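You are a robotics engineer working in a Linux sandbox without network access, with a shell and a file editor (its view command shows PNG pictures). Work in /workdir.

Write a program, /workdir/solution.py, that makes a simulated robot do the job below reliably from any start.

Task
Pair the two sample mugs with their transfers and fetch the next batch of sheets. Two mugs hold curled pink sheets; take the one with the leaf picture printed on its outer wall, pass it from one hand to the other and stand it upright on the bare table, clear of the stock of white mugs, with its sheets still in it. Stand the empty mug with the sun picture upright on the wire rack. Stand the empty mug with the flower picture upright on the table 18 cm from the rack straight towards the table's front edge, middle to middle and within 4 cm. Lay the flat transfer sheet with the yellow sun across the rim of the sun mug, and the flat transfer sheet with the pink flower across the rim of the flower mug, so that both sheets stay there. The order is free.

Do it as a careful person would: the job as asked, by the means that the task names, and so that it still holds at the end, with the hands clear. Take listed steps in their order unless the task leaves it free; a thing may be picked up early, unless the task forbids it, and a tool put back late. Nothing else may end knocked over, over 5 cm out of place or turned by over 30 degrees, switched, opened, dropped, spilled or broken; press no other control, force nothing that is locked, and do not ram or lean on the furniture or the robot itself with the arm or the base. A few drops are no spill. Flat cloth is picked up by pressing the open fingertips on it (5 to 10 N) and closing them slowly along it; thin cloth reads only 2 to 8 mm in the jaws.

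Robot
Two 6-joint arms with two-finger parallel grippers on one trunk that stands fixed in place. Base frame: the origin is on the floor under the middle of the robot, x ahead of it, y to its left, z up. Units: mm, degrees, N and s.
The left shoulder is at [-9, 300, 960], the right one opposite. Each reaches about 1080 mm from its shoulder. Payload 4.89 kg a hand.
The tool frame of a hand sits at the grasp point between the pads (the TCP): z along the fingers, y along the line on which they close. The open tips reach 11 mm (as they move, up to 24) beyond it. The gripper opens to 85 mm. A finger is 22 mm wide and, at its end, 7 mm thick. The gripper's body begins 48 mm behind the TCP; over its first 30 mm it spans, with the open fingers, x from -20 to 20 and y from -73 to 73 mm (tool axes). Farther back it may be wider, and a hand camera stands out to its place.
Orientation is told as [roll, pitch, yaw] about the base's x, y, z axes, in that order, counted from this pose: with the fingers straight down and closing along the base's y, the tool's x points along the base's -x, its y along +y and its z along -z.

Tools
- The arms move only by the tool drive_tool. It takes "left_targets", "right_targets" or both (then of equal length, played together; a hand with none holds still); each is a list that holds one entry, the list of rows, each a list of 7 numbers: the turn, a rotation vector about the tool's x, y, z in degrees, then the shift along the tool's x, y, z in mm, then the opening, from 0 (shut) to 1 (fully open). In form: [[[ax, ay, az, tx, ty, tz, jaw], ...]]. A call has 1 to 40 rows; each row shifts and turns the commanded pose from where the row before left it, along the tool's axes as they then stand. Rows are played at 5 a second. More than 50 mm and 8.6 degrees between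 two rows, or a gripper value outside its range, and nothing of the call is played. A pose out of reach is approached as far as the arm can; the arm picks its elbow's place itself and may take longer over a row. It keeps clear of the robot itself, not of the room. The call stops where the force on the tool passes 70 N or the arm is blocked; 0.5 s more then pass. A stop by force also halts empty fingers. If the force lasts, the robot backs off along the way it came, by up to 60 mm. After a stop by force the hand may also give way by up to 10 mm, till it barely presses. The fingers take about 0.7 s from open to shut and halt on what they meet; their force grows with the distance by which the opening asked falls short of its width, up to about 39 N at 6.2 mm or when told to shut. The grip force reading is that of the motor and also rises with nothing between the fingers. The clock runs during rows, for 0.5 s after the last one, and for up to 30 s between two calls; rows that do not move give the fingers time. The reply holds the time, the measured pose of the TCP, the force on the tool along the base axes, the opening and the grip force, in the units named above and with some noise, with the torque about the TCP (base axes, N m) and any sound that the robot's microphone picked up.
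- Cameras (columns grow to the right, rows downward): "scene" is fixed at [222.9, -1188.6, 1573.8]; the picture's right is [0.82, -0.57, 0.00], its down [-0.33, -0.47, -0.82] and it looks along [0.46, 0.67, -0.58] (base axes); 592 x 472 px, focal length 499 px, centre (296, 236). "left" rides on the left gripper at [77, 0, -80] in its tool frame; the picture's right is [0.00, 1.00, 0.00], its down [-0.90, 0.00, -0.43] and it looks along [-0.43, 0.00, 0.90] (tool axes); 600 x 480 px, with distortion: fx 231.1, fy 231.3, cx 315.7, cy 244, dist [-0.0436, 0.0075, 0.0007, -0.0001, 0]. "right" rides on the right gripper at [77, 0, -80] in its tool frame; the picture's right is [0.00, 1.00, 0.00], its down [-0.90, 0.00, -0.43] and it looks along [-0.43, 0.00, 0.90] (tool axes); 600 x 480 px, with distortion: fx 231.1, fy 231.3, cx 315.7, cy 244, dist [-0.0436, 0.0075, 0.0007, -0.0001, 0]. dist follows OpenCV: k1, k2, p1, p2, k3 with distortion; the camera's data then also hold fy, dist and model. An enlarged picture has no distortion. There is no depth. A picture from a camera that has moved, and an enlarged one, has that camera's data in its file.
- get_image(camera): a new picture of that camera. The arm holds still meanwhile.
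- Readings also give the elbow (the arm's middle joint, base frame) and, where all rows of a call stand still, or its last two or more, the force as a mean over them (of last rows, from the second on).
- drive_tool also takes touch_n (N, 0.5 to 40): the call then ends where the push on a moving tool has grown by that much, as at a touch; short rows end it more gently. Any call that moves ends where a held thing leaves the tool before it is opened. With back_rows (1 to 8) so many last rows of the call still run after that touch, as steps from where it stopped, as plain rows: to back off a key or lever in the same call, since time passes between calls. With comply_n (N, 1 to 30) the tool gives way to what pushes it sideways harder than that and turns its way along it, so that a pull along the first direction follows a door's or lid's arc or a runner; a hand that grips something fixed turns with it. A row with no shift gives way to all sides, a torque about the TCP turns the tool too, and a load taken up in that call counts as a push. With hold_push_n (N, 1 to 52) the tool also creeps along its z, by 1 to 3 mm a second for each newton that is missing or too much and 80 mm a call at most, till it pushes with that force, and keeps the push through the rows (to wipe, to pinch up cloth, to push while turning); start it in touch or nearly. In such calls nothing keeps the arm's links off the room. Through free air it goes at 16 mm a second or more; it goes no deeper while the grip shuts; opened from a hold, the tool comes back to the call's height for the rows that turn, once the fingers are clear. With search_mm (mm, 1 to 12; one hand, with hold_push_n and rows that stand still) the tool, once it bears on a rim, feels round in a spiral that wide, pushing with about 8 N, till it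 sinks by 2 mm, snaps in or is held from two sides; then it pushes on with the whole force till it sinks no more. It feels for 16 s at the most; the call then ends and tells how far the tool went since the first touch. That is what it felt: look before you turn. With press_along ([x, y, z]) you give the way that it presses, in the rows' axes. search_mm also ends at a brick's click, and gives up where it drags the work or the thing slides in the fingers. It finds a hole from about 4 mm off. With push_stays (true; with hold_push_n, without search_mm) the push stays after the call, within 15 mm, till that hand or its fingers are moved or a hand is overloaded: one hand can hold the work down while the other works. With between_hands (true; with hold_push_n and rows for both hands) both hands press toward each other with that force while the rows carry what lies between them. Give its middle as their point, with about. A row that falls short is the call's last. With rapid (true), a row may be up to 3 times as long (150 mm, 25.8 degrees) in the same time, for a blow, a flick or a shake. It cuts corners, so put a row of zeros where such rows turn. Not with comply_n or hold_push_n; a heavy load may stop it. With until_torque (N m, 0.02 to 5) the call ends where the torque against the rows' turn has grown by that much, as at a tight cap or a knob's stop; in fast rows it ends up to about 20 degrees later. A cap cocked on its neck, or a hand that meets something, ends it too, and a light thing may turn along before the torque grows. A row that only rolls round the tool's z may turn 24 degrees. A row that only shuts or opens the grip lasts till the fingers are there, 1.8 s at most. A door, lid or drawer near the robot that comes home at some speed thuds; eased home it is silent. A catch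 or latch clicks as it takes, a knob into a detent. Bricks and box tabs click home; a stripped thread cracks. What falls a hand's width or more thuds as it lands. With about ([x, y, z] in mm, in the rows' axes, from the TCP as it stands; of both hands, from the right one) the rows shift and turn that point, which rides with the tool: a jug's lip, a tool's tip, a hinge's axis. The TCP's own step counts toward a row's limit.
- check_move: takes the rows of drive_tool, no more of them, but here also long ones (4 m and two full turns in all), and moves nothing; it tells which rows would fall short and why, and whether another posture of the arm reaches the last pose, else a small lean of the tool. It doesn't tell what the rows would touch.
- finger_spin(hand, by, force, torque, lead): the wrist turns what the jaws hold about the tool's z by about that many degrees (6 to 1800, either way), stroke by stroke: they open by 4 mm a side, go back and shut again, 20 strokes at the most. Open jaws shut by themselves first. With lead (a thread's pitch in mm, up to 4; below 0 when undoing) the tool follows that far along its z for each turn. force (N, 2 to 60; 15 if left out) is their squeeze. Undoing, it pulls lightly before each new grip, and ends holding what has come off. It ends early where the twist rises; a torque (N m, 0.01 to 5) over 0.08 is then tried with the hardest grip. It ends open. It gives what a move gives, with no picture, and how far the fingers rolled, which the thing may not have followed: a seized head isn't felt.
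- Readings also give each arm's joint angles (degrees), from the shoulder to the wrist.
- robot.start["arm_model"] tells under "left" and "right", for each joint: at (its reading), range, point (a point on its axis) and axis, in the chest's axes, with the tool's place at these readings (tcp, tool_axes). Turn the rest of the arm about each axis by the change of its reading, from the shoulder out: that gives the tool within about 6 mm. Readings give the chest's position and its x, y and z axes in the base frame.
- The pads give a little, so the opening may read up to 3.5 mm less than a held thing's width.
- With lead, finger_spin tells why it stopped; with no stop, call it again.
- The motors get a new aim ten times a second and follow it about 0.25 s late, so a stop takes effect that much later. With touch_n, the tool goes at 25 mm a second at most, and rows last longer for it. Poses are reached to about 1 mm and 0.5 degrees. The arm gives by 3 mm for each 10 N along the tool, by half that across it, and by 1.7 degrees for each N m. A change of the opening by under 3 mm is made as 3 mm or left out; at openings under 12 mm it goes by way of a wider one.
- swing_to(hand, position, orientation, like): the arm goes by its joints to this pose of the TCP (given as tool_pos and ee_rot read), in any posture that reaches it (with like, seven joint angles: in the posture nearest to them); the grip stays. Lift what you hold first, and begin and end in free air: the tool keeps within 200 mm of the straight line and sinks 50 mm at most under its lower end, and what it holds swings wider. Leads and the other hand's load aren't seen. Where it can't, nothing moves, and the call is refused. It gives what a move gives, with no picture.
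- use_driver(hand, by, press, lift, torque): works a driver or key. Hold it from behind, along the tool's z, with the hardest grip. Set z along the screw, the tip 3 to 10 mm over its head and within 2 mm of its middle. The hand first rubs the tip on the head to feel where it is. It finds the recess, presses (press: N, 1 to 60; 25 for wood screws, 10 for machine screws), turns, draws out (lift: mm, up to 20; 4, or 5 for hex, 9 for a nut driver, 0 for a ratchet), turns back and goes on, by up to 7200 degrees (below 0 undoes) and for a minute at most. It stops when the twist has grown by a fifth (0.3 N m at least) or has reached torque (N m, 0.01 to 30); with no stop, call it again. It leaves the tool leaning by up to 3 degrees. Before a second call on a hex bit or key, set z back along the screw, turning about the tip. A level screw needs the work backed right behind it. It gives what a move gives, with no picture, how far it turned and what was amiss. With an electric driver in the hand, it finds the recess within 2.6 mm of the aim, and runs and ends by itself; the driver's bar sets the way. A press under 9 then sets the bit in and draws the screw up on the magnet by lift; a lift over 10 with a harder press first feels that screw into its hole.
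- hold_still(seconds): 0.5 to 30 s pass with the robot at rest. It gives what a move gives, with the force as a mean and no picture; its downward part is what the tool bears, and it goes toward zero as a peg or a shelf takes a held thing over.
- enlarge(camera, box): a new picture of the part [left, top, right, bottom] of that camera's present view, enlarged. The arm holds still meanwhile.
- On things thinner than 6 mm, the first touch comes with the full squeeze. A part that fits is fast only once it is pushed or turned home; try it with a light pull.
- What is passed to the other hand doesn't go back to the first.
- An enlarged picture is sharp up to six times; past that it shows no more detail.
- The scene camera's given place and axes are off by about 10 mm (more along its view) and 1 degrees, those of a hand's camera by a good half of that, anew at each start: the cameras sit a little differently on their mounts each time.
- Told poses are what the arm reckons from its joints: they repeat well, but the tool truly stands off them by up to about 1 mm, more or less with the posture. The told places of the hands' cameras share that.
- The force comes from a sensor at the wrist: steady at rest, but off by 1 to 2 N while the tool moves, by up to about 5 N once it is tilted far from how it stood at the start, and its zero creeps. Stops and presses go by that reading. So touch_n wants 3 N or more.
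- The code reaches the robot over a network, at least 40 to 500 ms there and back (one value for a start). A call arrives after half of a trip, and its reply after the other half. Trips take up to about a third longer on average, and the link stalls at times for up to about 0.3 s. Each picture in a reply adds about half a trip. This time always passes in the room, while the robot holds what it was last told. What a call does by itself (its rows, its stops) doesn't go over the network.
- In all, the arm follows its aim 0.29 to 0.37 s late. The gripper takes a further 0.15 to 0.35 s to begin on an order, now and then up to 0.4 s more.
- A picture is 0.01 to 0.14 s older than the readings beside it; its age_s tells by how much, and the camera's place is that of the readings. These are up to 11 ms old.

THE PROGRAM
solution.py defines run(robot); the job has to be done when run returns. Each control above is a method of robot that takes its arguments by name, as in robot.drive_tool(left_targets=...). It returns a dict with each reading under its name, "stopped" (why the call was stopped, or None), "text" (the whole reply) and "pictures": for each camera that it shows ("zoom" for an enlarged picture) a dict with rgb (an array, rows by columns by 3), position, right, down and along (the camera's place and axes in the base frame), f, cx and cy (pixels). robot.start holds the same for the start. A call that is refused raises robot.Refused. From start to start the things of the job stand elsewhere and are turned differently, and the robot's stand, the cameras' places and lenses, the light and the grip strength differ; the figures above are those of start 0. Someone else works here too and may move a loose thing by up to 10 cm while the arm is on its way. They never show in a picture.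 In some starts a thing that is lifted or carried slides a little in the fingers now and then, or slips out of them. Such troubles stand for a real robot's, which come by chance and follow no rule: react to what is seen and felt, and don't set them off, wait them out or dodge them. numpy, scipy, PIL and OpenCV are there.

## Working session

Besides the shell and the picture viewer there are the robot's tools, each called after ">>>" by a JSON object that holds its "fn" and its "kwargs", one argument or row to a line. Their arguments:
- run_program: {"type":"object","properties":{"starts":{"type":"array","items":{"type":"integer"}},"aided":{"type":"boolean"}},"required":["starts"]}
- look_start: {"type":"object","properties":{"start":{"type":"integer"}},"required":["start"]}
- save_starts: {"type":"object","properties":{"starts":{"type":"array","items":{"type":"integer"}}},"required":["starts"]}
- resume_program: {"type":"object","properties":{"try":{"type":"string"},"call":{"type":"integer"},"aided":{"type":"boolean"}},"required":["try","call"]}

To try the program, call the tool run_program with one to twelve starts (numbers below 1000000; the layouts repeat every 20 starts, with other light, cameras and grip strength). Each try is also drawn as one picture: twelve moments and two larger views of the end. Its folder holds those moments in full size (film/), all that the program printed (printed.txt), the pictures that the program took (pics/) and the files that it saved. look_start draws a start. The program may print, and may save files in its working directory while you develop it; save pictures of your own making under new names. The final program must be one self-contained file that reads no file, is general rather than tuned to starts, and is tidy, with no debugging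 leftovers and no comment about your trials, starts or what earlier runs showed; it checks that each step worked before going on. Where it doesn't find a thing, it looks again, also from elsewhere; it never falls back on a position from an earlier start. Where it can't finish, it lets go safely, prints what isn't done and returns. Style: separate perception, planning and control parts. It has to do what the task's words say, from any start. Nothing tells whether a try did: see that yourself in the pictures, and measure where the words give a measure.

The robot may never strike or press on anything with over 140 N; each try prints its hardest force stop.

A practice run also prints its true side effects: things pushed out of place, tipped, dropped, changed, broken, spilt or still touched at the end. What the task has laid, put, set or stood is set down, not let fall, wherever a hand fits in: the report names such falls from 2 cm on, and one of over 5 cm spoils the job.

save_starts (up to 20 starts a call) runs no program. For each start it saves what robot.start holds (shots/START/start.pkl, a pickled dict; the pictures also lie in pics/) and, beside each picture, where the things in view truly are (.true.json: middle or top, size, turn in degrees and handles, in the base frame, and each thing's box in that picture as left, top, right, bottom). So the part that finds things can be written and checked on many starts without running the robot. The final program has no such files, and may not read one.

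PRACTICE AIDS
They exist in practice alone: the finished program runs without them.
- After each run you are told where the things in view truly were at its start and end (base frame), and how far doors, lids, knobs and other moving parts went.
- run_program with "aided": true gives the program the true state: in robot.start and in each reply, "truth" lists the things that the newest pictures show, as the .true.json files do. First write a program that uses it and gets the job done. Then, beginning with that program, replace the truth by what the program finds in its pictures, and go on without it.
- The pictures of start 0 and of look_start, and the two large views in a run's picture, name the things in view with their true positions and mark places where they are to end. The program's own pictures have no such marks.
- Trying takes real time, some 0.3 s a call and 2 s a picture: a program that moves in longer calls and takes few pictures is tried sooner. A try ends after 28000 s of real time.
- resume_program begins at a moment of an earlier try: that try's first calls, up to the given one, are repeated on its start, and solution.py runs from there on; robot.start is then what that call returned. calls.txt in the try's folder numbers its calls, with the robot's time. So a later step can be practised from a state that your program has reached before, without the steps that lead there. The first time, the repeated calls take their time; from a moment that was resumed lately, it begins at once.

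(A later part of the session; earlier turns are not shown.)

View /workdir/runs/009_start0/film.png

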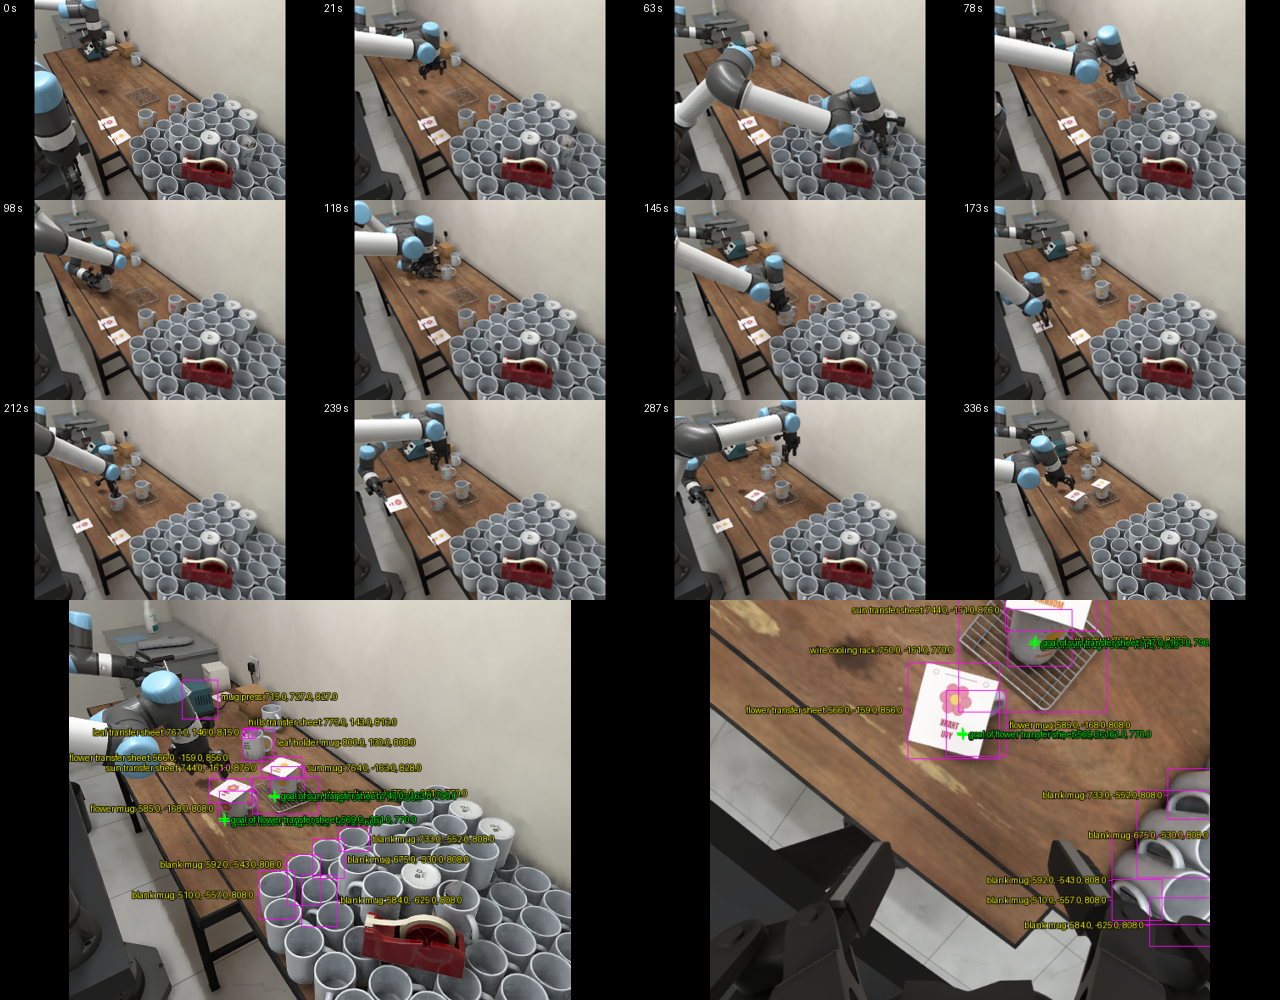

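```bash
cd /workdir && cut -c1-230 runs/009_start0/log.txt; ls runs/009_start0 runs/009_start0/pics | head -80
```

```text
1 t=3.6 l p=[560.0, 410.5, 1059.9] r=[75.1, -0.2, -98.2] F=[-3.0, -1.5, 1.0] M=[0.17, 0.07, 0.24] w=85.3 g=0.1 
# >>>> survey
2 t=7.8 r p=[559.7, -300.2, 1080.9] r=[0.0, 0.1, 0.0] F=[-0.2, -0.2, 0.1] M=[0.01, -0.02, 0.0] w=85.3 g=0.2 
3 get_image {'camera': 'right'}
4 t=11.2 r p=[560.4, -330.0, 1029.5] r=[0.1, 0.0, 80.1] F=[-0.1, -0.1, -0.3] M=[0.0, 0.0, 0.01] w=85.3 g=0.1 
5 get_image {'camera': 'right'}
6 t=14.8 r p=[769.9, -200.9, 1040.2] r=[0.1, -10.1, -0.3] F=[0.6, 0.0, 0.1] M=[-0.03, 0.08, -0.01] w=85.3 g=0.0 
7 get_image {'camera': 'right'}
8 t=17.6 r p=[679.5, 50.1, 1049.5] r=[0.0, -0.2, -29.8] F=[-0.2, -0.6, 0.1] M=[0.07, -0.01, -0.01] w=85.3 g=0.0 
9 get_image {'camera': 'right'}
10 t=20.6 r p=[559.6, -200.1, 1010.2] r=[-0.2, 15.0, -90.3] F=[-0.6, 0.1, 0.8] M=[-0.03, -0.06, 0.0] w=85.3 g=0.0 
11 get_image {'camera': 'right'}
12 t=23.2 r p=[480.2, -259.7, 999.8] r=[0.2, 20.0, -139.9] F=[0.4, 0.2, 0.3] M=[-0.06, 0.07, 0.01] w=85.3 g=0.1 
13 get_image {'camera': 'right'}
# calibrate (759.6, [1.54, 3.43, 11.4, 0.48, -0.28, 0.74])
# find_front_edge Edge(point=array([ 324.5, -242. ,  759.6]), inward=np.float64(-0.06603031707969945))
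# find_rack Rectangle(centre=array([ 748. , -162. ,  780.1]), angle=0.0, size=array([152., 177.]))
# find_sheets {'flower': Rectangle(centre=array([ 459.1, -260.6,  759.6]), angle=-7.958753701030718, size=array([94., 88.])), 'sun': Rectangle(centre=array([ 469. , -400.8,  759.6]), angle=5.991514410987941, size=array([94., 88.])
# find_printed ('sun', Mug(rim=array([ 628. , -410. ,  855.1]), strength=0.8120282888412476, handle=None), {'sun': 319, 'flower': 0, 'leaf': 0})
# find_handle -3.0
# find_printed ('flower', Mug(rim=array([ 840. , -390. ,  855.1]), strength=0.7841548919677734, handle=None), {'sun': 142, 'flower': 1003, 'leaf': 0})
# find_handle -27.0
# find_printed ('leaf', None, None)
# >>>> fetch_leaf_mug
14 t=40.5 r p=[701.3, -760.1, 1099.2] r=[0.0, 25.0, 170.3] F=[1.4, 0.0, 0.3] M=[-0.03, 0.18, -0.01] w=85.3 g=0.1 
15 get_image {'camera': 'right'}
16 t=42.5 r p=[729.0, -900.0, 1069.3] r=[0.0, 29.9, 159.6] F=[1.9, 0.4, 0.4] M=[-0.07, 0.25, -0.08] w=85.3 g=0.1 
17 get_image {'camera': 'right'}
18 t=44.4 r p=[720.9, -1000.4, 1060.7] r=[0.1, 35.1, 152.5] F=[2.2, -0.1, -0.2] M=[-0.03, 0.2, -0.07] w=85.3 g=0.0 
19 get_image {'camera': 'right'}
# find_printed ('leaf', Mug(rim=array([ 816. , -888. ,  950.6]), strength=0.5960231423377991, handle=None), {'sun': 0, 'flower': 0, 'leaf': 193})
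# find_handle 96.0
20 t=55.6 r p=[787.9, -866.3, 1017.9] r=[-14.0, 24.9, 97.7] F=[1.9, 0.1, 0.0] M=[-0.06, 0.2, -0.09] w=85.3 g=0.0 
21 t=57.3 r p=[793.3, -855.6, 1013.7] r=[-0.1, 27.8, 125.4] F=[1.6, -0.5, -0.1] M=[0.03, 0.17, -0.08] w=85.3 g=0.0 
22 get_image {'camera': 'right'}
# fit_rim (array([ 816.5, -888.9,  950.5]), 'guess', array([ 816. , -888. ,  950.6]))
23 t=59.6 r p=[816.9, -889.0, 979.0] r=[-0.2, 27.8, 125.9] F=[1.8, -0.3, -0.7] M=[-0.03, 0.19, -0.09] w=85.3 g=0.2 
24 get_image {'camera': 'right'}
# fit_rim (array([ 816.5, -888.7,  949.9]), 'guess', array([ 816.5, -888.9,  950.6]))
25 t=62.8 r p=[816.6, -888.9, 937.8] r=[-0.4, 28.3, 126.3] F=[1.9, 0.1, -0.1] M=[-0.07, 0.2, -0.09] w=85.3 g=0.1 
26 t=64.3 r p=[816.6, -888.9, 937.9] r=[0.2, 28.5, 126.5] F=[1.73, -0.42, -0.1] M=[0.05, 0.2, -0.09] w=79.7 g=39.0 
27 t=66.4 r p=[816.9, -888.4, 957.9] r=[0.2, 28.5, 126.5] F=[1.7, -0.1, -4.1] M=[-0.07, 0.14, -0.09] w=79.7 g=38.2 
28 t=68.9 r p=[815.7, -888.4, 1064.4] r=[0.0, 27.9, 126.1] F=[1.6, -0.6, -4.3] M=[-0.04, 0.14, -0.08] w=79.7 g=38.1 
29 t=77.7 r p=[707.4, -478.2, 1065.4] r=[16.8, 19.4, -111.5] F=[0.9, -0.4, -3.2] M=[0.09, 0.13, 0.06] w=79.7 g=38.6 
30 t=79.6 r p=[693.1, -423.5, 1066.2] r=[-0.2, 28.3, -146.4] F=[0.4, 0.0, -2.2] M=[-0.04, 0.1, 0.01] w=79.7 g=38.8 
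31 t=83.5 r p=[565.2, 40.2, 984.5] r=[0.0, 27.9, -58.0] F=[-1.9, -1.0, -2.9] M=[0.18, -0.21, -0.13] w=79.7 g=38.0 
32 t=85.8 r p=[564.7, 38.9, 895.6] r=[0.0, 27.9, -58.1] F=[-2.4, -0.6, -2.1] M=[0.07, -0.31, -0.15] w=79.7 g=38.5 
# >>>> hand_over
33 get_image {'camera': 'right'}
# fit_rim (array([564.2,  38.6, 908.2]), 'guess', array([564.7,  38.9, 907.6]))
34 t=87.4 r p=[565.0, 39.9, 874.6] r=[0.0, 27.9, -58.1] F=[-2.2, -0.3, -2.1] M=[0.03, -0.29, -0.12] w=79.7 g=38.4 
35 t=92.4 l p=[517.5, 116.1, 827.0] r=[-0.3, 75.0, 121.8] F=[1.6, -0.1, 1.5] M=[0.24, 0.23, -0.22] w=85.3 g=0.2 
36 get_image {'camera': 'right'}
# fit_rim (array([564.5,  39.1, 888.3]), 'guess', array([565.1,  39.7, 886.5]))
37 t=94.2 l p=[538.1, 81.8, 829.3] r=[-0.3, 74.9, 121.8] F=[1.2, 0.9, 1.0] M=[0.11, 0.2, -0.27] w=85.3 g=0.1 
38 t=98.0 l p=[564.2, 39.1, 828.4] r=[-0.2, 74.9, 121.9] F=[1.0, 0.7, 1.3] M=[0.15, 0.2, -0.25] w=85.3 g=0.2 
39 t=99.5 l p=[564.4, 39.6, 828.4] r=[-0.1, 74.9, 121.6] F=[1.9, 1.8, 1.19] M=[0.13, 0.18, -0.23] w=79.1 g=37.9 
40 t=101.0 r p=[564.7, 39.6, 874.0] r=[-0.3, 27.8, -58.2] F=[-2.43, -1.3, 0.17] M=[0.08, -0.25, -0.13] w=85.3 g=0.0 
41 t=103.3 r p=[579.9, 15.4, 926.8] r=[-0.3, 27.8, -58.2] F=[-2.2, -0.6, 0.7] M=[0.08, -0.28, -0.16] w=85.3 g=0.1 
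42 t=105.6 r p=[519.5, -220.7, 1058.7] r=[0.2, 20.4, -90.0] F=[-1.6, -0.1, 0.1] M=[0.02, -0.19, -0.07] w=85.3 g=0.0 
# >>>> stand_leaf_mug
43 t=107.8 l p=[674.7, 89.5, 827.7] r=[0.6, 75.2, 137.4] F=[-0.6, -0.4, 0.9] M=[0.15, 0.15, 0.03] w=79.1 g=38.3 
44 t=109.9 l p=[784.6, 139.8, 827.7] r=[0.3, 74.9, 147.3] F=[-2.0, -0.6, 1.1] M=[0.17, 0.14, 0.18] w=79.1 g=37.7 
45 t=113.9 l p=[785.1, 139.9, 796.4] r=[-0.4, 74.8, 146.7] F=[-0.8, -1.5, 1.5] M=[0.3, 0.2, 0.12] w=79.1 g=37.9 ["stopped in row 17 (left hand): the force on the tool changed by as much as was asked; the commanded pose now lies on
46 t=115.2 l p=[785.1, 139.9, 796.5] r=[-0.3, 74.8, 146.7] F=[-0.97, -0.93, 1.33] M=[0.2, 0.19, 0.1] w=85.3 g=0.0 
47 t=117.9 l p=[734.0, 173.1, 796.4] r=[-0.4, 74.8, 146.7] F=[-1.2, -1.1, 1.1] M=[0.21, 0.13, 0.15] w=85.3 g=0.0 
48 t=119.8 l p=[733.3, 173.3, 915.9] r=[-0.4, 74.8, 146.7] F=[-0.9, -0.4, 0.8] M=[0.12, 0.13, 0.06] w=85.3 g=0.0 
49 get_image {'camera': 'left'}
50 t=123.6 l p=[560.9, 411.1, 1059.3] r=[75.1, -0.4, -98.3] F=[-2.6, -1.5, 1.1] M=[0.16, 0.1, 0.21] w=85.3 g=0.0 
# holds_sheets True
# >>>> move_mug sun
51 t=127.4 r p=[794.9, -162.2, 999.8] r=[0.0, 0.1, 0.2] F=[-0.5, -0.4, -0.3] M=[0.03, -0.06, 0.02] w=85.3 g=0.1 
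52 get_image {'camera': 'right'}
# find_rack Rectangle(centre=array([ 748. , -162. ,  780.1]), angle=0.0, size=array([152., 177.]))
53 t=131.9 r p=[704.7, -409.8, 999.6] r=[0.0, 0.1, 0.1] F=[0.1, 0.2, 0.2] M=[-0.05, 0.03, 0.0] w=85.3 g=0.1 
54 get_image {'camera': 'right'}
# fit_rim (array([ 629.3, -410.5,  853.5]), 'guess', array([ 628. , -410. ,  855.1]))
# find_handle 0.0
55 t=136.3 r p=[592.1, -409.9, 889.2] r=[0.4, -0.1, -90.1] F=[0.3, -0.2, 0.0] M=[0.01, 0.03, 0.0] w=85.3 g=0.0 
56 get_image {'camera': 'right'}
# fit_rim (array([ 629.1, -409.7,  854.6]), 'guess', array([ 629.3, -410.5,  855.1]))
57 t=138.3 r p=[592.0, -409.9, 889.2] r=[0.4, -0.1, -90.1] F=[-0.06, -0.18, -0.1] M=[-0.01, 0.01, 0.01] w=38.1 g=0.0 
58 t=141.2 r p=[590.8, -410.2, 847.2] r=[-0.1, 0.2, -90.1] F=[0.2, -0.3, -0.1] M=[0.02, 0.04, 0.01] w=38.1 g=0.3 
59 t=142.9 r p=[590.9, -410.2, 847.3] r=[0.0, 0.2, -90.1] F=[0.62, -0.2, 0.17] M=[-0.09, 0.02, 0.01] w=5.9 g=38.0 
60 t=144.9 r p=[591.9, -409.6, 886.1] r=[-0.2, 0.0, -90.1] F=[0.5, 0.0, -3.7] M=[0.0, 0.22, 0.0] w=5.9 g=38.1 
61 t=147.0 r p=[651.1, -285.2, 886.7] r=[0.1, -0.1, -90.1] F=[-0.6, -0.4, -3.3] M=[0.05, 0.06, 0.0] w=5.9 g=37.9 
62 t=149.1 r p=[710.0, -162.4, 887.8] r=[0.1, -0.1, -90.1] F=[0.1, 0.1, -3.6] M=[-0.01, 0.13, 0.0] w=5.9 g=38.1 
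63 t=152.2 r p=[709.7, -162.3, 867.3] r=[0.2, 0.0, -90.1] F=[0.1, 0.0, -1.7] M=[0.06, 0.02, 0.0] w=5.9 g=37.7 ["stopped in row 13 (right hand): the force on the tool changed by as much as was asked; the commanded pose now lies on 
64 t=154.5 r p=[709.7, -162.2, 867.6] r=[0.2, 0.0, -89.6] F=[0.09, -0.07, -0.12] M=[-0.01, -0.01, 0.0] w=38.3 g=0.0 
65 t=156.2 r p=[709.8, -162.3, 917.8] r=[0.3, 0.0, -89.6] F=[-0.5, -0.3, -0.5] M=[0.01, -0.05, -0.01] w=38.3 g=0.0 
66 t=160.6 r p=[825.3, -162.9, 998.3] r=[0.1, 0.3, -0.1] F=[-0.4, -0.4, -0.3] M=[0.03, -0.05, 0.0] w=85.3 g=0.1 
67 get_image {'camera': 'right'}
# fit_rim (array([ 746.2, -163. ,  873. ]), 'guess', array([ 748. , -162. ,  875.6]))
# find_handle 0.0
# >>>> move_mug flower
# >>>> slide_to_edge flower
68 t=163.4 r p=[535.6, -259.4, 1000.2] r=[-0.1, 0.2, -0.1] F=[0.2, 0.2, 0.0] M=[-0.02, 0.03, 0.02] w=85.3 g=0.1 
69 get_image {'camera': 'right'}
# find_sheets {'flower': Rectangle(centre=array([ 459.1, -260.7,  759.6]), angle=-8.008574578213686, size=array([94., 88.])), 'sun': Rectangle(centre=array([ 469.1, -401. ,  759.6]), angle=6.098733543036568, size=array([94., 88.])
70 t=166.6 r p=[479.5, -263.7, 795.8] r=[-0.1, -0.1, -7.8] F=[0.0, -0.3, 0.3] M=[0.01, -0.01, 0.01] w=42.4 g=0.1 
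71 t=169.1 r p=[479.7, -263.8, 783.0] r=[-0.1, -0.1, -8.3] F=[-0.3, -0.2, 0.7] M=[0.03, -0.03, 0.02] w=42.4 g=0.0 ["stopped in row 10 (right hand): the force on the tool changed by as much as was asked; the commanded pose now lies
72 t=173.3 r p=[355.1, -200.2, 782.8] r=[0.0, -0.2, -0.1] F=[-0.1, -1.0, 2.5] M=[0.06, -0.1, 0.02] w=42.4 g=0.3 
73 t=175.0 r p=[354.9, -200.0, 801.5] r=[0.1, -0.2, -0.1] F=[-0.2, -0.7, 0.1] M=[0.09, -0.03, 0.0] w=42.4 g=0.0 
74 t=177.9 r p=[462.8, -200.7, 909.8] r=[0.0, 0.1, -0.1] F=[-0.8, -0.1, -0.2] M=[-0.01, -0.12, 0.0] w=84.8 g=0.0 
75 get_image {'camera': 'right'}
# find_sheets {'flower': Rectangle(centre=array([ 334.4, -199.9,  759.6]), angle=0.13607025851389506, size=array([94., 88.]))}
76 t=182.2 r p=[794.1, -161.1, 999.6] r=[0.0, 0.2, 0.2] F=[-0.1, -0.6, 0.0] M=[0.06, 0.0, 0.02] w=84.8 g=0.0 
77 get_image {'camera': 'right'}
# find_rack Rectangle(centre=array([ 748. , -162. ,  780.1]), angle=0.0, size=array([152., 177.]))
78 t=188.1 r p=[917.0, -389.7, 998.7] r=[-0.1, -0.1, -0.1] F=[-0.2, 0.3, 0.3] M=[-0.06, -0.02, 0.0] w=84.8 g=0.2 
79 get_image {'camera': 'right'}
# fit_rim (array([ 843.1, -390.5,  853.2]), 'guess', array([ 840. , -390. ,  855.1]))
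# find_handle -24.0
80 t=190.7 r p=[843.3, -352.6, 889.2] r=[-0.1, -0.1, -0.1] F=[-0.5, -0.6, 0.2] M=[0.06, -0.06, 0.0] w=84.8 g=0.0 
81 get_image {'camera': 'right'}
# fit_rim (array([ 842.8, -390.3,  854.4]), 'guess', array([ 843.1, -390.5,  855.1]))
82 t=192.3 r p=[843.2, -352.7, 889.2] r=[0.0, 0.0, -0.1] F=[-0.33, -0.21, 0.04] M=[0.03, -0.03, 0.01] w=38.1 g=0.0 
83 t=195.2 r p=[843.1, -352.5, 846.6] r=[0.0, 0.1, -0.1] F=[-0.4, -0.1, 0.3] M=[0.0, -0.04, 0.01] w=38.1 g=0.0 
84 t=197.8 r p=[843.0, -352.5, 846.7] r=[-0.1, 0.1, 0.4] F=[-0.19, -0.54, 0.09] M=[0.0, 0.05, 0.0] w=5.9 g=38.2 
85 t=199.8 r p=[843.9, -353.3, 887.9] r=[0.4, -0.1, -0.1] F=[-0.4, 0.2, -3.6] M=[0.09, -0.03, -0.01] w=5.9 g=38.0 
86 t=203.1 r p=[564.9, -277.8, 885.9] r=[0.0, 0.1, -0.1] F=[0.1, -0.3, -3.6] M=[0.17, 0.04, 0.0] w=5.9 g=38.5 
87 t=205.4 r p=[568.1, -124.0, 886.5] r=[0.0, 0.1, 0.0] F=[-0.2, -0.7, -3.6] M=[0.22, -0.01, 0.01] w=5.9 g=37.8 
88 t=209.8 r p=[568.6, -124.6, 847.2] r=[-0.1, 0.1, -0.1] F=[-0.6, -0.4, -2.8] M=[0.12, -0.08, -0.01] w=5.9 g=38.4 ["stopped in row 19 (right hand): the force on the tool changed by as much as was asked; the commanded pose now lie
89 t=212.4 r p=[568.8, -124.5, 847.4] r=[-0.1, 0.0, -0.1] F=[-0.67, -0.26, -0.31] M=[0.01, -0.12, 0.0] w=38.1 g=0.1 
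90 t=214.1 r p=[568.3, -124.6, 897.5] r=[-0.1, 0.0, -0.1] F=[-0.4, -0.4, 0.1] M=[0.06, -0.05, -0.01] w=38.1 g=0.0 
91 t=216.6 r p=[645.2, -161.9, 999.4] r=[-0.1, 0.0, -0.1] F=[-0.9, -0.7, 0.4] M=[0.09, -0.12, 0.0] w=85.3 g=0.0 
92 get_image {'camera': 'right'}
# fit_rim (array([ 568.1, -161.6,  853.6]), 'guess', array([ 568. , -161.8,  855.1]))
# find_handle -24.0
# >>>> lay_sheet flower
# >>>> slide_to_edge flower
93 t=219.0 r p=[441.7, -199.6, 909.7] r=[-0.1, -0.1, -0.1] F=[-0.2, -0.2, -0.2] M=[0.05, -0.03, 0.01] w=85.3 g=0.1 
94 get_image {'camera': 'right'}
# find_sheets {'flower': Rectangle(centre=array([ 334.9, -200. ,  759.6]), angle=0.17034391438681976, size=array([94., 88.]))}
95 t=223.2 r p=[606.6, -228.0, 999.5] r=[-0.1, 0.2, -59.5] F=[-0.7, 0.1, 0.0] M=[-0.01, -0.1, 0.0] w=85.3 g=0.1 
96 get_image {'camera': 'right'}
# fit_rim (array([ 568.2, -161.4,  853.2]), 'guess', array([ 568.1, -161.6,  855.1]))
# find_handle -24.0
97 t=224.6 r p=[606.7, -227.9, 1069.9] r=[0.0, 0.2, -59.5] F=[0.0, 0.0, -0.3] M=[0.0, 0.0, 0.0] w=85.3 g=0.0 
# laying_heading -63.0
98 t=229.2 l p=[289.5, -109.4, 852.6] r=[74.4, 14.6, -177.0] F=[3.1, 1.8, 0.9] M=[0.09, 0.19, -0.53] w=29.7 g=0.0 
99 t=231.3 l p=[289.8, -109.2, 772.2] r=[74.9, 14.2, -177.1] F=[3.0, 2.2, 1.3] M=[0.14, 0.18, -0.5] w=29.7 g=0.0 
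100 t=234.0 l p=[294.4, -148.2, 761.8] r=[74.4, 14.5, -177.2] F=[2.1, 1.6, 0.7] M=[0.06, 0.17, -0.38] w=29.7 g=0.0 
101 t=236.1 l p=[294.4, -148.2, 761.9] r=[74.4, 14.5, -176.7] F=[2.52, 1.96, 0.58] M=[0.03, 0.18, -0.44] w=1.1 g=38.8 
102 t=239.0 l p=[293.9, -147.9, 931.3] r=[74.4, 14.5, -177.1] F=[2.9, 2.2, 0.0] M=[-0.04, 0.18, -0.49] w=1.1 g=38.9 
103 t=241.9 l p=[522.6, -133.4, 927.5] r=[90.2, 11.9, -153.1] F=[1.3, 1.4, 1.0] M=[0.23, 0.14, -0.32] w=1.1 g=38.9 
104 t=244.1 l p=[521.9, -132.6, 878.4] r=[89.7, 12.2, -153.2] F=[1.3, 1.4, 1.9] M=[0.35, 0.19, -0.32] w=1.1 g=38.9 
105 t=247.0 l p=[509.5, -125.0, 861.0] r=[90.3, 0.0, -153.1] F=[1.5, 0.2, 1.6] M=[0.28, 0.16, -0.27] w=1.1 g=38.8 
106 get_image {'camera': 'right'}
# find_sheets {'flower': Rectangle(centre=array([ 565.6, -157.1,  855.1]), angle=23.72094102906152, size=array([94., 88.]))}
107 t=249.2 l p=[508.4, -127.4, 856.8] r=[89.8, -0.1, -152.6] F=[1.4, 1.5, 1.8] M=[0.31, 0.17, -0.35] w=1.1 g=38.5 
108 t=250.9 l p=[508.4, -127.3, 856.8] r=[89.8, -0.1, -152.6] F=[1.45, 1.2, 1.84] M=[0.28, 0.21, -0.33] w=21.3 g=0.1 
109 t=253.0 l p=[485.6, -83.6, 856.4] r=[89.8, -0.1, -153.1] F=[1.5, 1.1, 1.8] M=[0.28, 0.21, -0.34] w=21.3 g=0.1 
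110 t=257.4 l p=[560.5, 411.0, 1058.9] r=[75.4, 0.0, -98.2] F=[-3.0, -1.6, 1.2] M=[0.15, 0.09, 0.25] w=21.3 g=0.0 
111 get_image {'camera': 'right'}
# find_sheets {'flower': Rectangle(centre=array([ 565.6, -159.4,  855.1]), angle=24.157234182618648, size=array([94., 88.]))}
# >>>> lay_sheet sun
# >>>> slide_to_edge sun
112 t=260.6 r p=[544.9, -401.4, 999.7] r=[0.1, -0.1, -0.2] F=[-1.0, -0.2, -0.1] M=[0.01, -0.12, 0.01] w=85.3 g=0.1 
113 get_image {'camera': 'right'}
# find_sheets {'sun': Rectangle(centre=array([ 469. , -400.7,  759.6]), angle=5.995443686637617, size=array([94., 88.]))}
114 t=263.8 r p=[489.4, -398.7, 795.2] r=[-0.2, 0.0, 6.1] F=[-0.1, -0.7, -0.1] M=[0.08, -0.02, 0.0] w=42.1 g=0.1 
115 t=266.3 r p=[489.4, -398.7, 783.0] r=[-0.2, 0.0, 6.1] F=[-0.4, -0.2, 0.7] M=[0.04, -0.03, 0.01] w=42.1 g=0.0 ["stopped in row 10 (right hand): the force on the tool changed by as much as was asked; the commanded pose now lies 
116 t=272.2 r p=[355.5, -200.4, 782.9] r=[0.0, 0.1, -0.4] F=[0.2, -1.4, 3.6] M=[0.04, -0.05, 0.02] w=42.4 g=0.2 
117 t=273.9 r p=[354.9, -200.4, 801.2] r=[0.1, 0.2, -0.4] F=[-0.2, -0.7, -0.2] M=[0.08, -0.03, 0.0] w=42.1 g=0.1 
118 t=276.8 r p=[462.8, -200.5, 910.7] r=[0.2, 0.0, 0.1] F=[-0.6, -0.7, -0.2] M=[0.08, -0.08, 0.0] w=85.3 g=0.1 
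119 get_image {'camera': 'right'}
# find_sheets {'sun': Rectangle(centre=array([ 335.2, -200.1,  759.6]), angle=-0.4803861172727322, size=array([94., 88.]))}
120 t=281.0 r p=[784.4, -228.8, 1000.4] r=[0.0, 0.0, -59.8] F=[-0.2, -0.5, 0.0] M=[0.05, -0.02, -0.01] w=85.3 g=0.1 
121 get_image {'camera': 'right'}
# fit_rim (array([ 746.2, -162.9,  873.2]), 'guess', array([ 746.2, -163. ,  875.6]))
# find_handle 0.0
122 t=282.4 r p=[784.2, -229.0, 1070.5] r=[0.1, 0.0, -59.7] F=[-0.1, -0.6, -0.3] M=[0.08, -0.02, -0.01] w=85.3 g=0.0 
# laying_heading -63.0
123 t=286.9 l p=[290.6, -109.0, 851.9] r=[74.3, 14.7, -177.0] F=[3.0, 2.1, 1.1] M=[0.09, 0.19, -0.51] w=30.5 g=0.1 
124 t=289.0 l p=[290.2, -109.1, 771.8] r=[74.8, 14.4, -177.0] F=[2.7, 1.7, 1.1] M=[0.12, 0.17, -0.46] w=30.5 g=0.2 
125 t=291.8 l p=[294.8, -146.7, 761.2] r=[74.7, 14.4, -177.0] F=[3.3, 2.1, 0.7] M=[0.03, 0.22, -0.55] w=30.5 g=0.1 
126 t=293.9 l p=[295.2, -147.3, 761.4] r=[74.3, 14.7, -177.1] F=[3.24, 1.89, 1.03] M=[0.13, 0.21, -0.53] w=1.1 g=38.7 
127 t=296.8 l p=[295.6, -147.2, 931.5] r=[74.6, 14.4, -176.9] F=[3.4, 1.7, -0.1] M=[-0.05, 0.19, -0.58] w=1.1 g=38.8 
128 t=301.1 l p=[700.6, -135.0, 946.0] r=[89.9, 11.8, -153.0] F=[1.7, 0.7, 1.1] M=[0.22, 0.13, -0.35] w=1.1 g=38.9 
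129 t=303.4 l p=[700.7, -133.7, 899.9] r=[90.0, 11.8, -153.0] F=[1.6, 1.2, 1.6] M=[0.29, 0.17, -0.33] w=1.1 g=39.0 
130 t=306.3 l p=[688.0, -125.8, 880.9] r=[90.0, 0.4, -153.2] F=[1.3, 1.4, 1.3] M=[0.27, 0.16, -0.34] w=1.1 g=39.1 
131 get_image {'camera': 'right'}
# find_sheets {'sun': Rectangle(centre=array([ 744.2, -158.5,  875.6]), angle=23.1710820951253, size=array([94., 88.]))}
132 t=308.6 l p=[686.1, -128.2, 877.3] r=[89.8, -0.1, -153.2] F=[1.5, 1.3, 1.4] M=[0.26, 0.15, -0.37] w=1.1 g=38.5 
133 t=310.1 l p=[686.1, -128.2, 877.3] r=[89.8, -0.1, -153.2] F=[1.62, 1.21, 1.34] M=[0.25, 0.19, -0.35] w=21.3 g=0.1 
134 t=312.2 l p=[664.0, -84.5, 877.2] r=[90.2, 0.2, -152.7] F=[1.6, 1.1, 1.9] M=[0.31, 0.2, -0.38] w=21.3 g=0.1 
135 t=316.5 l p=[561.2, 410.6, 1059.8] r=[74.6, -0.4, -98.1] F=[-3.2, -2.3, 1.0] M=[0.18, 0.05, 0.32] w=21.3 g=0.1 
136 get_image {'camera': 'right'}
# find_sheets {'sun': Rectangle(centre=array([ 743.1, -161.2,  875.6]), angle=23.271165135121695, size=array([94., 88.]))}
# >>>> survey
137 t=319.9 r p=[560.2, -299.4, 1078.8] r=[0.0, 0.1, -0.4] F=[-0.1, -0.4, -0.4] M=[0.05, -0.01, 0.01] w=85.3 g=0.0 
138 get_image {'camera': 'right'}
139 t=323.4 r p=[560.8, -329.7, 1030.2] r=[-0.3, -0.1, 80.4] F=[0.0, -0.4, 0.1] M=[0.04, 0.0, 0.01] w=85.3 g=0.1 
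140 get_image {'camera': 'right'}
141 t=327.1 r p=[769.4, -200.4, 1039.7] r=[0.0, -9.9, -0.2] F=[0.4, -0.4, 0.5] M=[0.04, 0.05, 0.02] w=85.3 g=0.1 
142 get_image {'camera': 'right'}
143 t=329.9 r p=[680.4, 50.6, 1049.4] r=[-0.1, -0.3, -30.1] F=[0.1, -0.8, 0.0] M=[0.1, 0.02, -0.01] w=85.3 g=0.1 
144 get_image {'camera': 'right'}
145 t=332.9 r p=[560.6, -200.8, 1010.0] r=[0.0, 15.0, -89.7] F=[-0.7, -0.4, 0.7] M=[0.03, -0.09, -0.01] w=85.3 g=0.2 
146 get_image {'camera': 'right'}
147 t=335.6 r p=[480.1, -260.5, 1000.1] r=[-0.2, 20.1, -140.2] F=[0.2, 0.3, 0.7] M=[-0.07, 0.04, 0.01] w=85.3 g=0.0 
148 get_image {'camera': 'right'}
# find_front_edge Edge(point=array([ 324.4, -245. ,  759.6]), inward=np.float64(-0.07562217896518042))
# find_rack Rectangle(centre=array([ 750. , -162. ,  780.1]), angle=0.0, size=array([152., 177.]))
# find_sheets {}
# find_printed ('sun', Mug(rim=array([ 656. , -498. ,  950.6]), strength=0.25882503390312195, handle=None), {'sun': 315, 'flower': 0, 'leaf': 0})
# find_handle 174.0
# find_printed ('flower', None, None)
# find_printed ('leaf', Mug(rim=array([784. , 136. , 855.1]), strength=0.7443925142288208, handle=None), {'sun': 0, 'flower': 0, 'leaf': 441})
# find_handle -27.0
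# find_sheets {'sun': Rectangle(centre=array([ 742.9, -161.3,  875.6]), angle=23.41448573513862, size=array([94., 88.])), 'flower': Rectangle(centre=array([ 580. , -161. ,  875.6]), angle=32.003859083056795, size=array([88., 94.])
# find_sheets {'flower': Rectangle(centre=array([ 565.3, -159.3,  855.1]), angle=24.219057765055773, size=array([94., 88.])), 'sun': Rectangle(centre=array([ 736.1, -156.6,  855.1]), angle=-36.24280878378089, size=array([88., 94.]
runs/009_start0:
calls.txt
film
film.png
log.txt
pics
printed.txt
solution.py

runs/009_start0/pics:
000_left.json
000_left.png
000_right.json
000_right.png
000_scene.json
000_scene.png
004_right.json
004_right.png
006_right.json
006_right.png
009_right.json
009_right.png
011_right.json
011_right.png
014_right.json
014_right.png
016_right.json
016_right.png
019_right.json
019_right.png
021_right.json
021_right.png
023_right.json
023_right.png
027_right.json
027_right.png
029_right.json
029_right.png
042_right.json
042_right.png
046_right.json
046_right.png
063_left.json
063_left.png
067_right.json
067_right.png
069_right.json
069_right.png
072_right.json
072_right.png
085_right.json
085_right.png
088_right.json
088_right.png
095_right.json
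095_right.png
097_right.json
097_right.png
100_right.json
100_right.png
102_right.json
102_right.png
115_right.json
115_right.png
117_right.json
117_right.png
119_right.json
119_right.png
131_right.json
131_right.png
137_right.json
137_right.png
139_right.json
139_right.png
146_right.json
146_right.png
148_right.json
148_right.png
160_right.json
160_right.png
```

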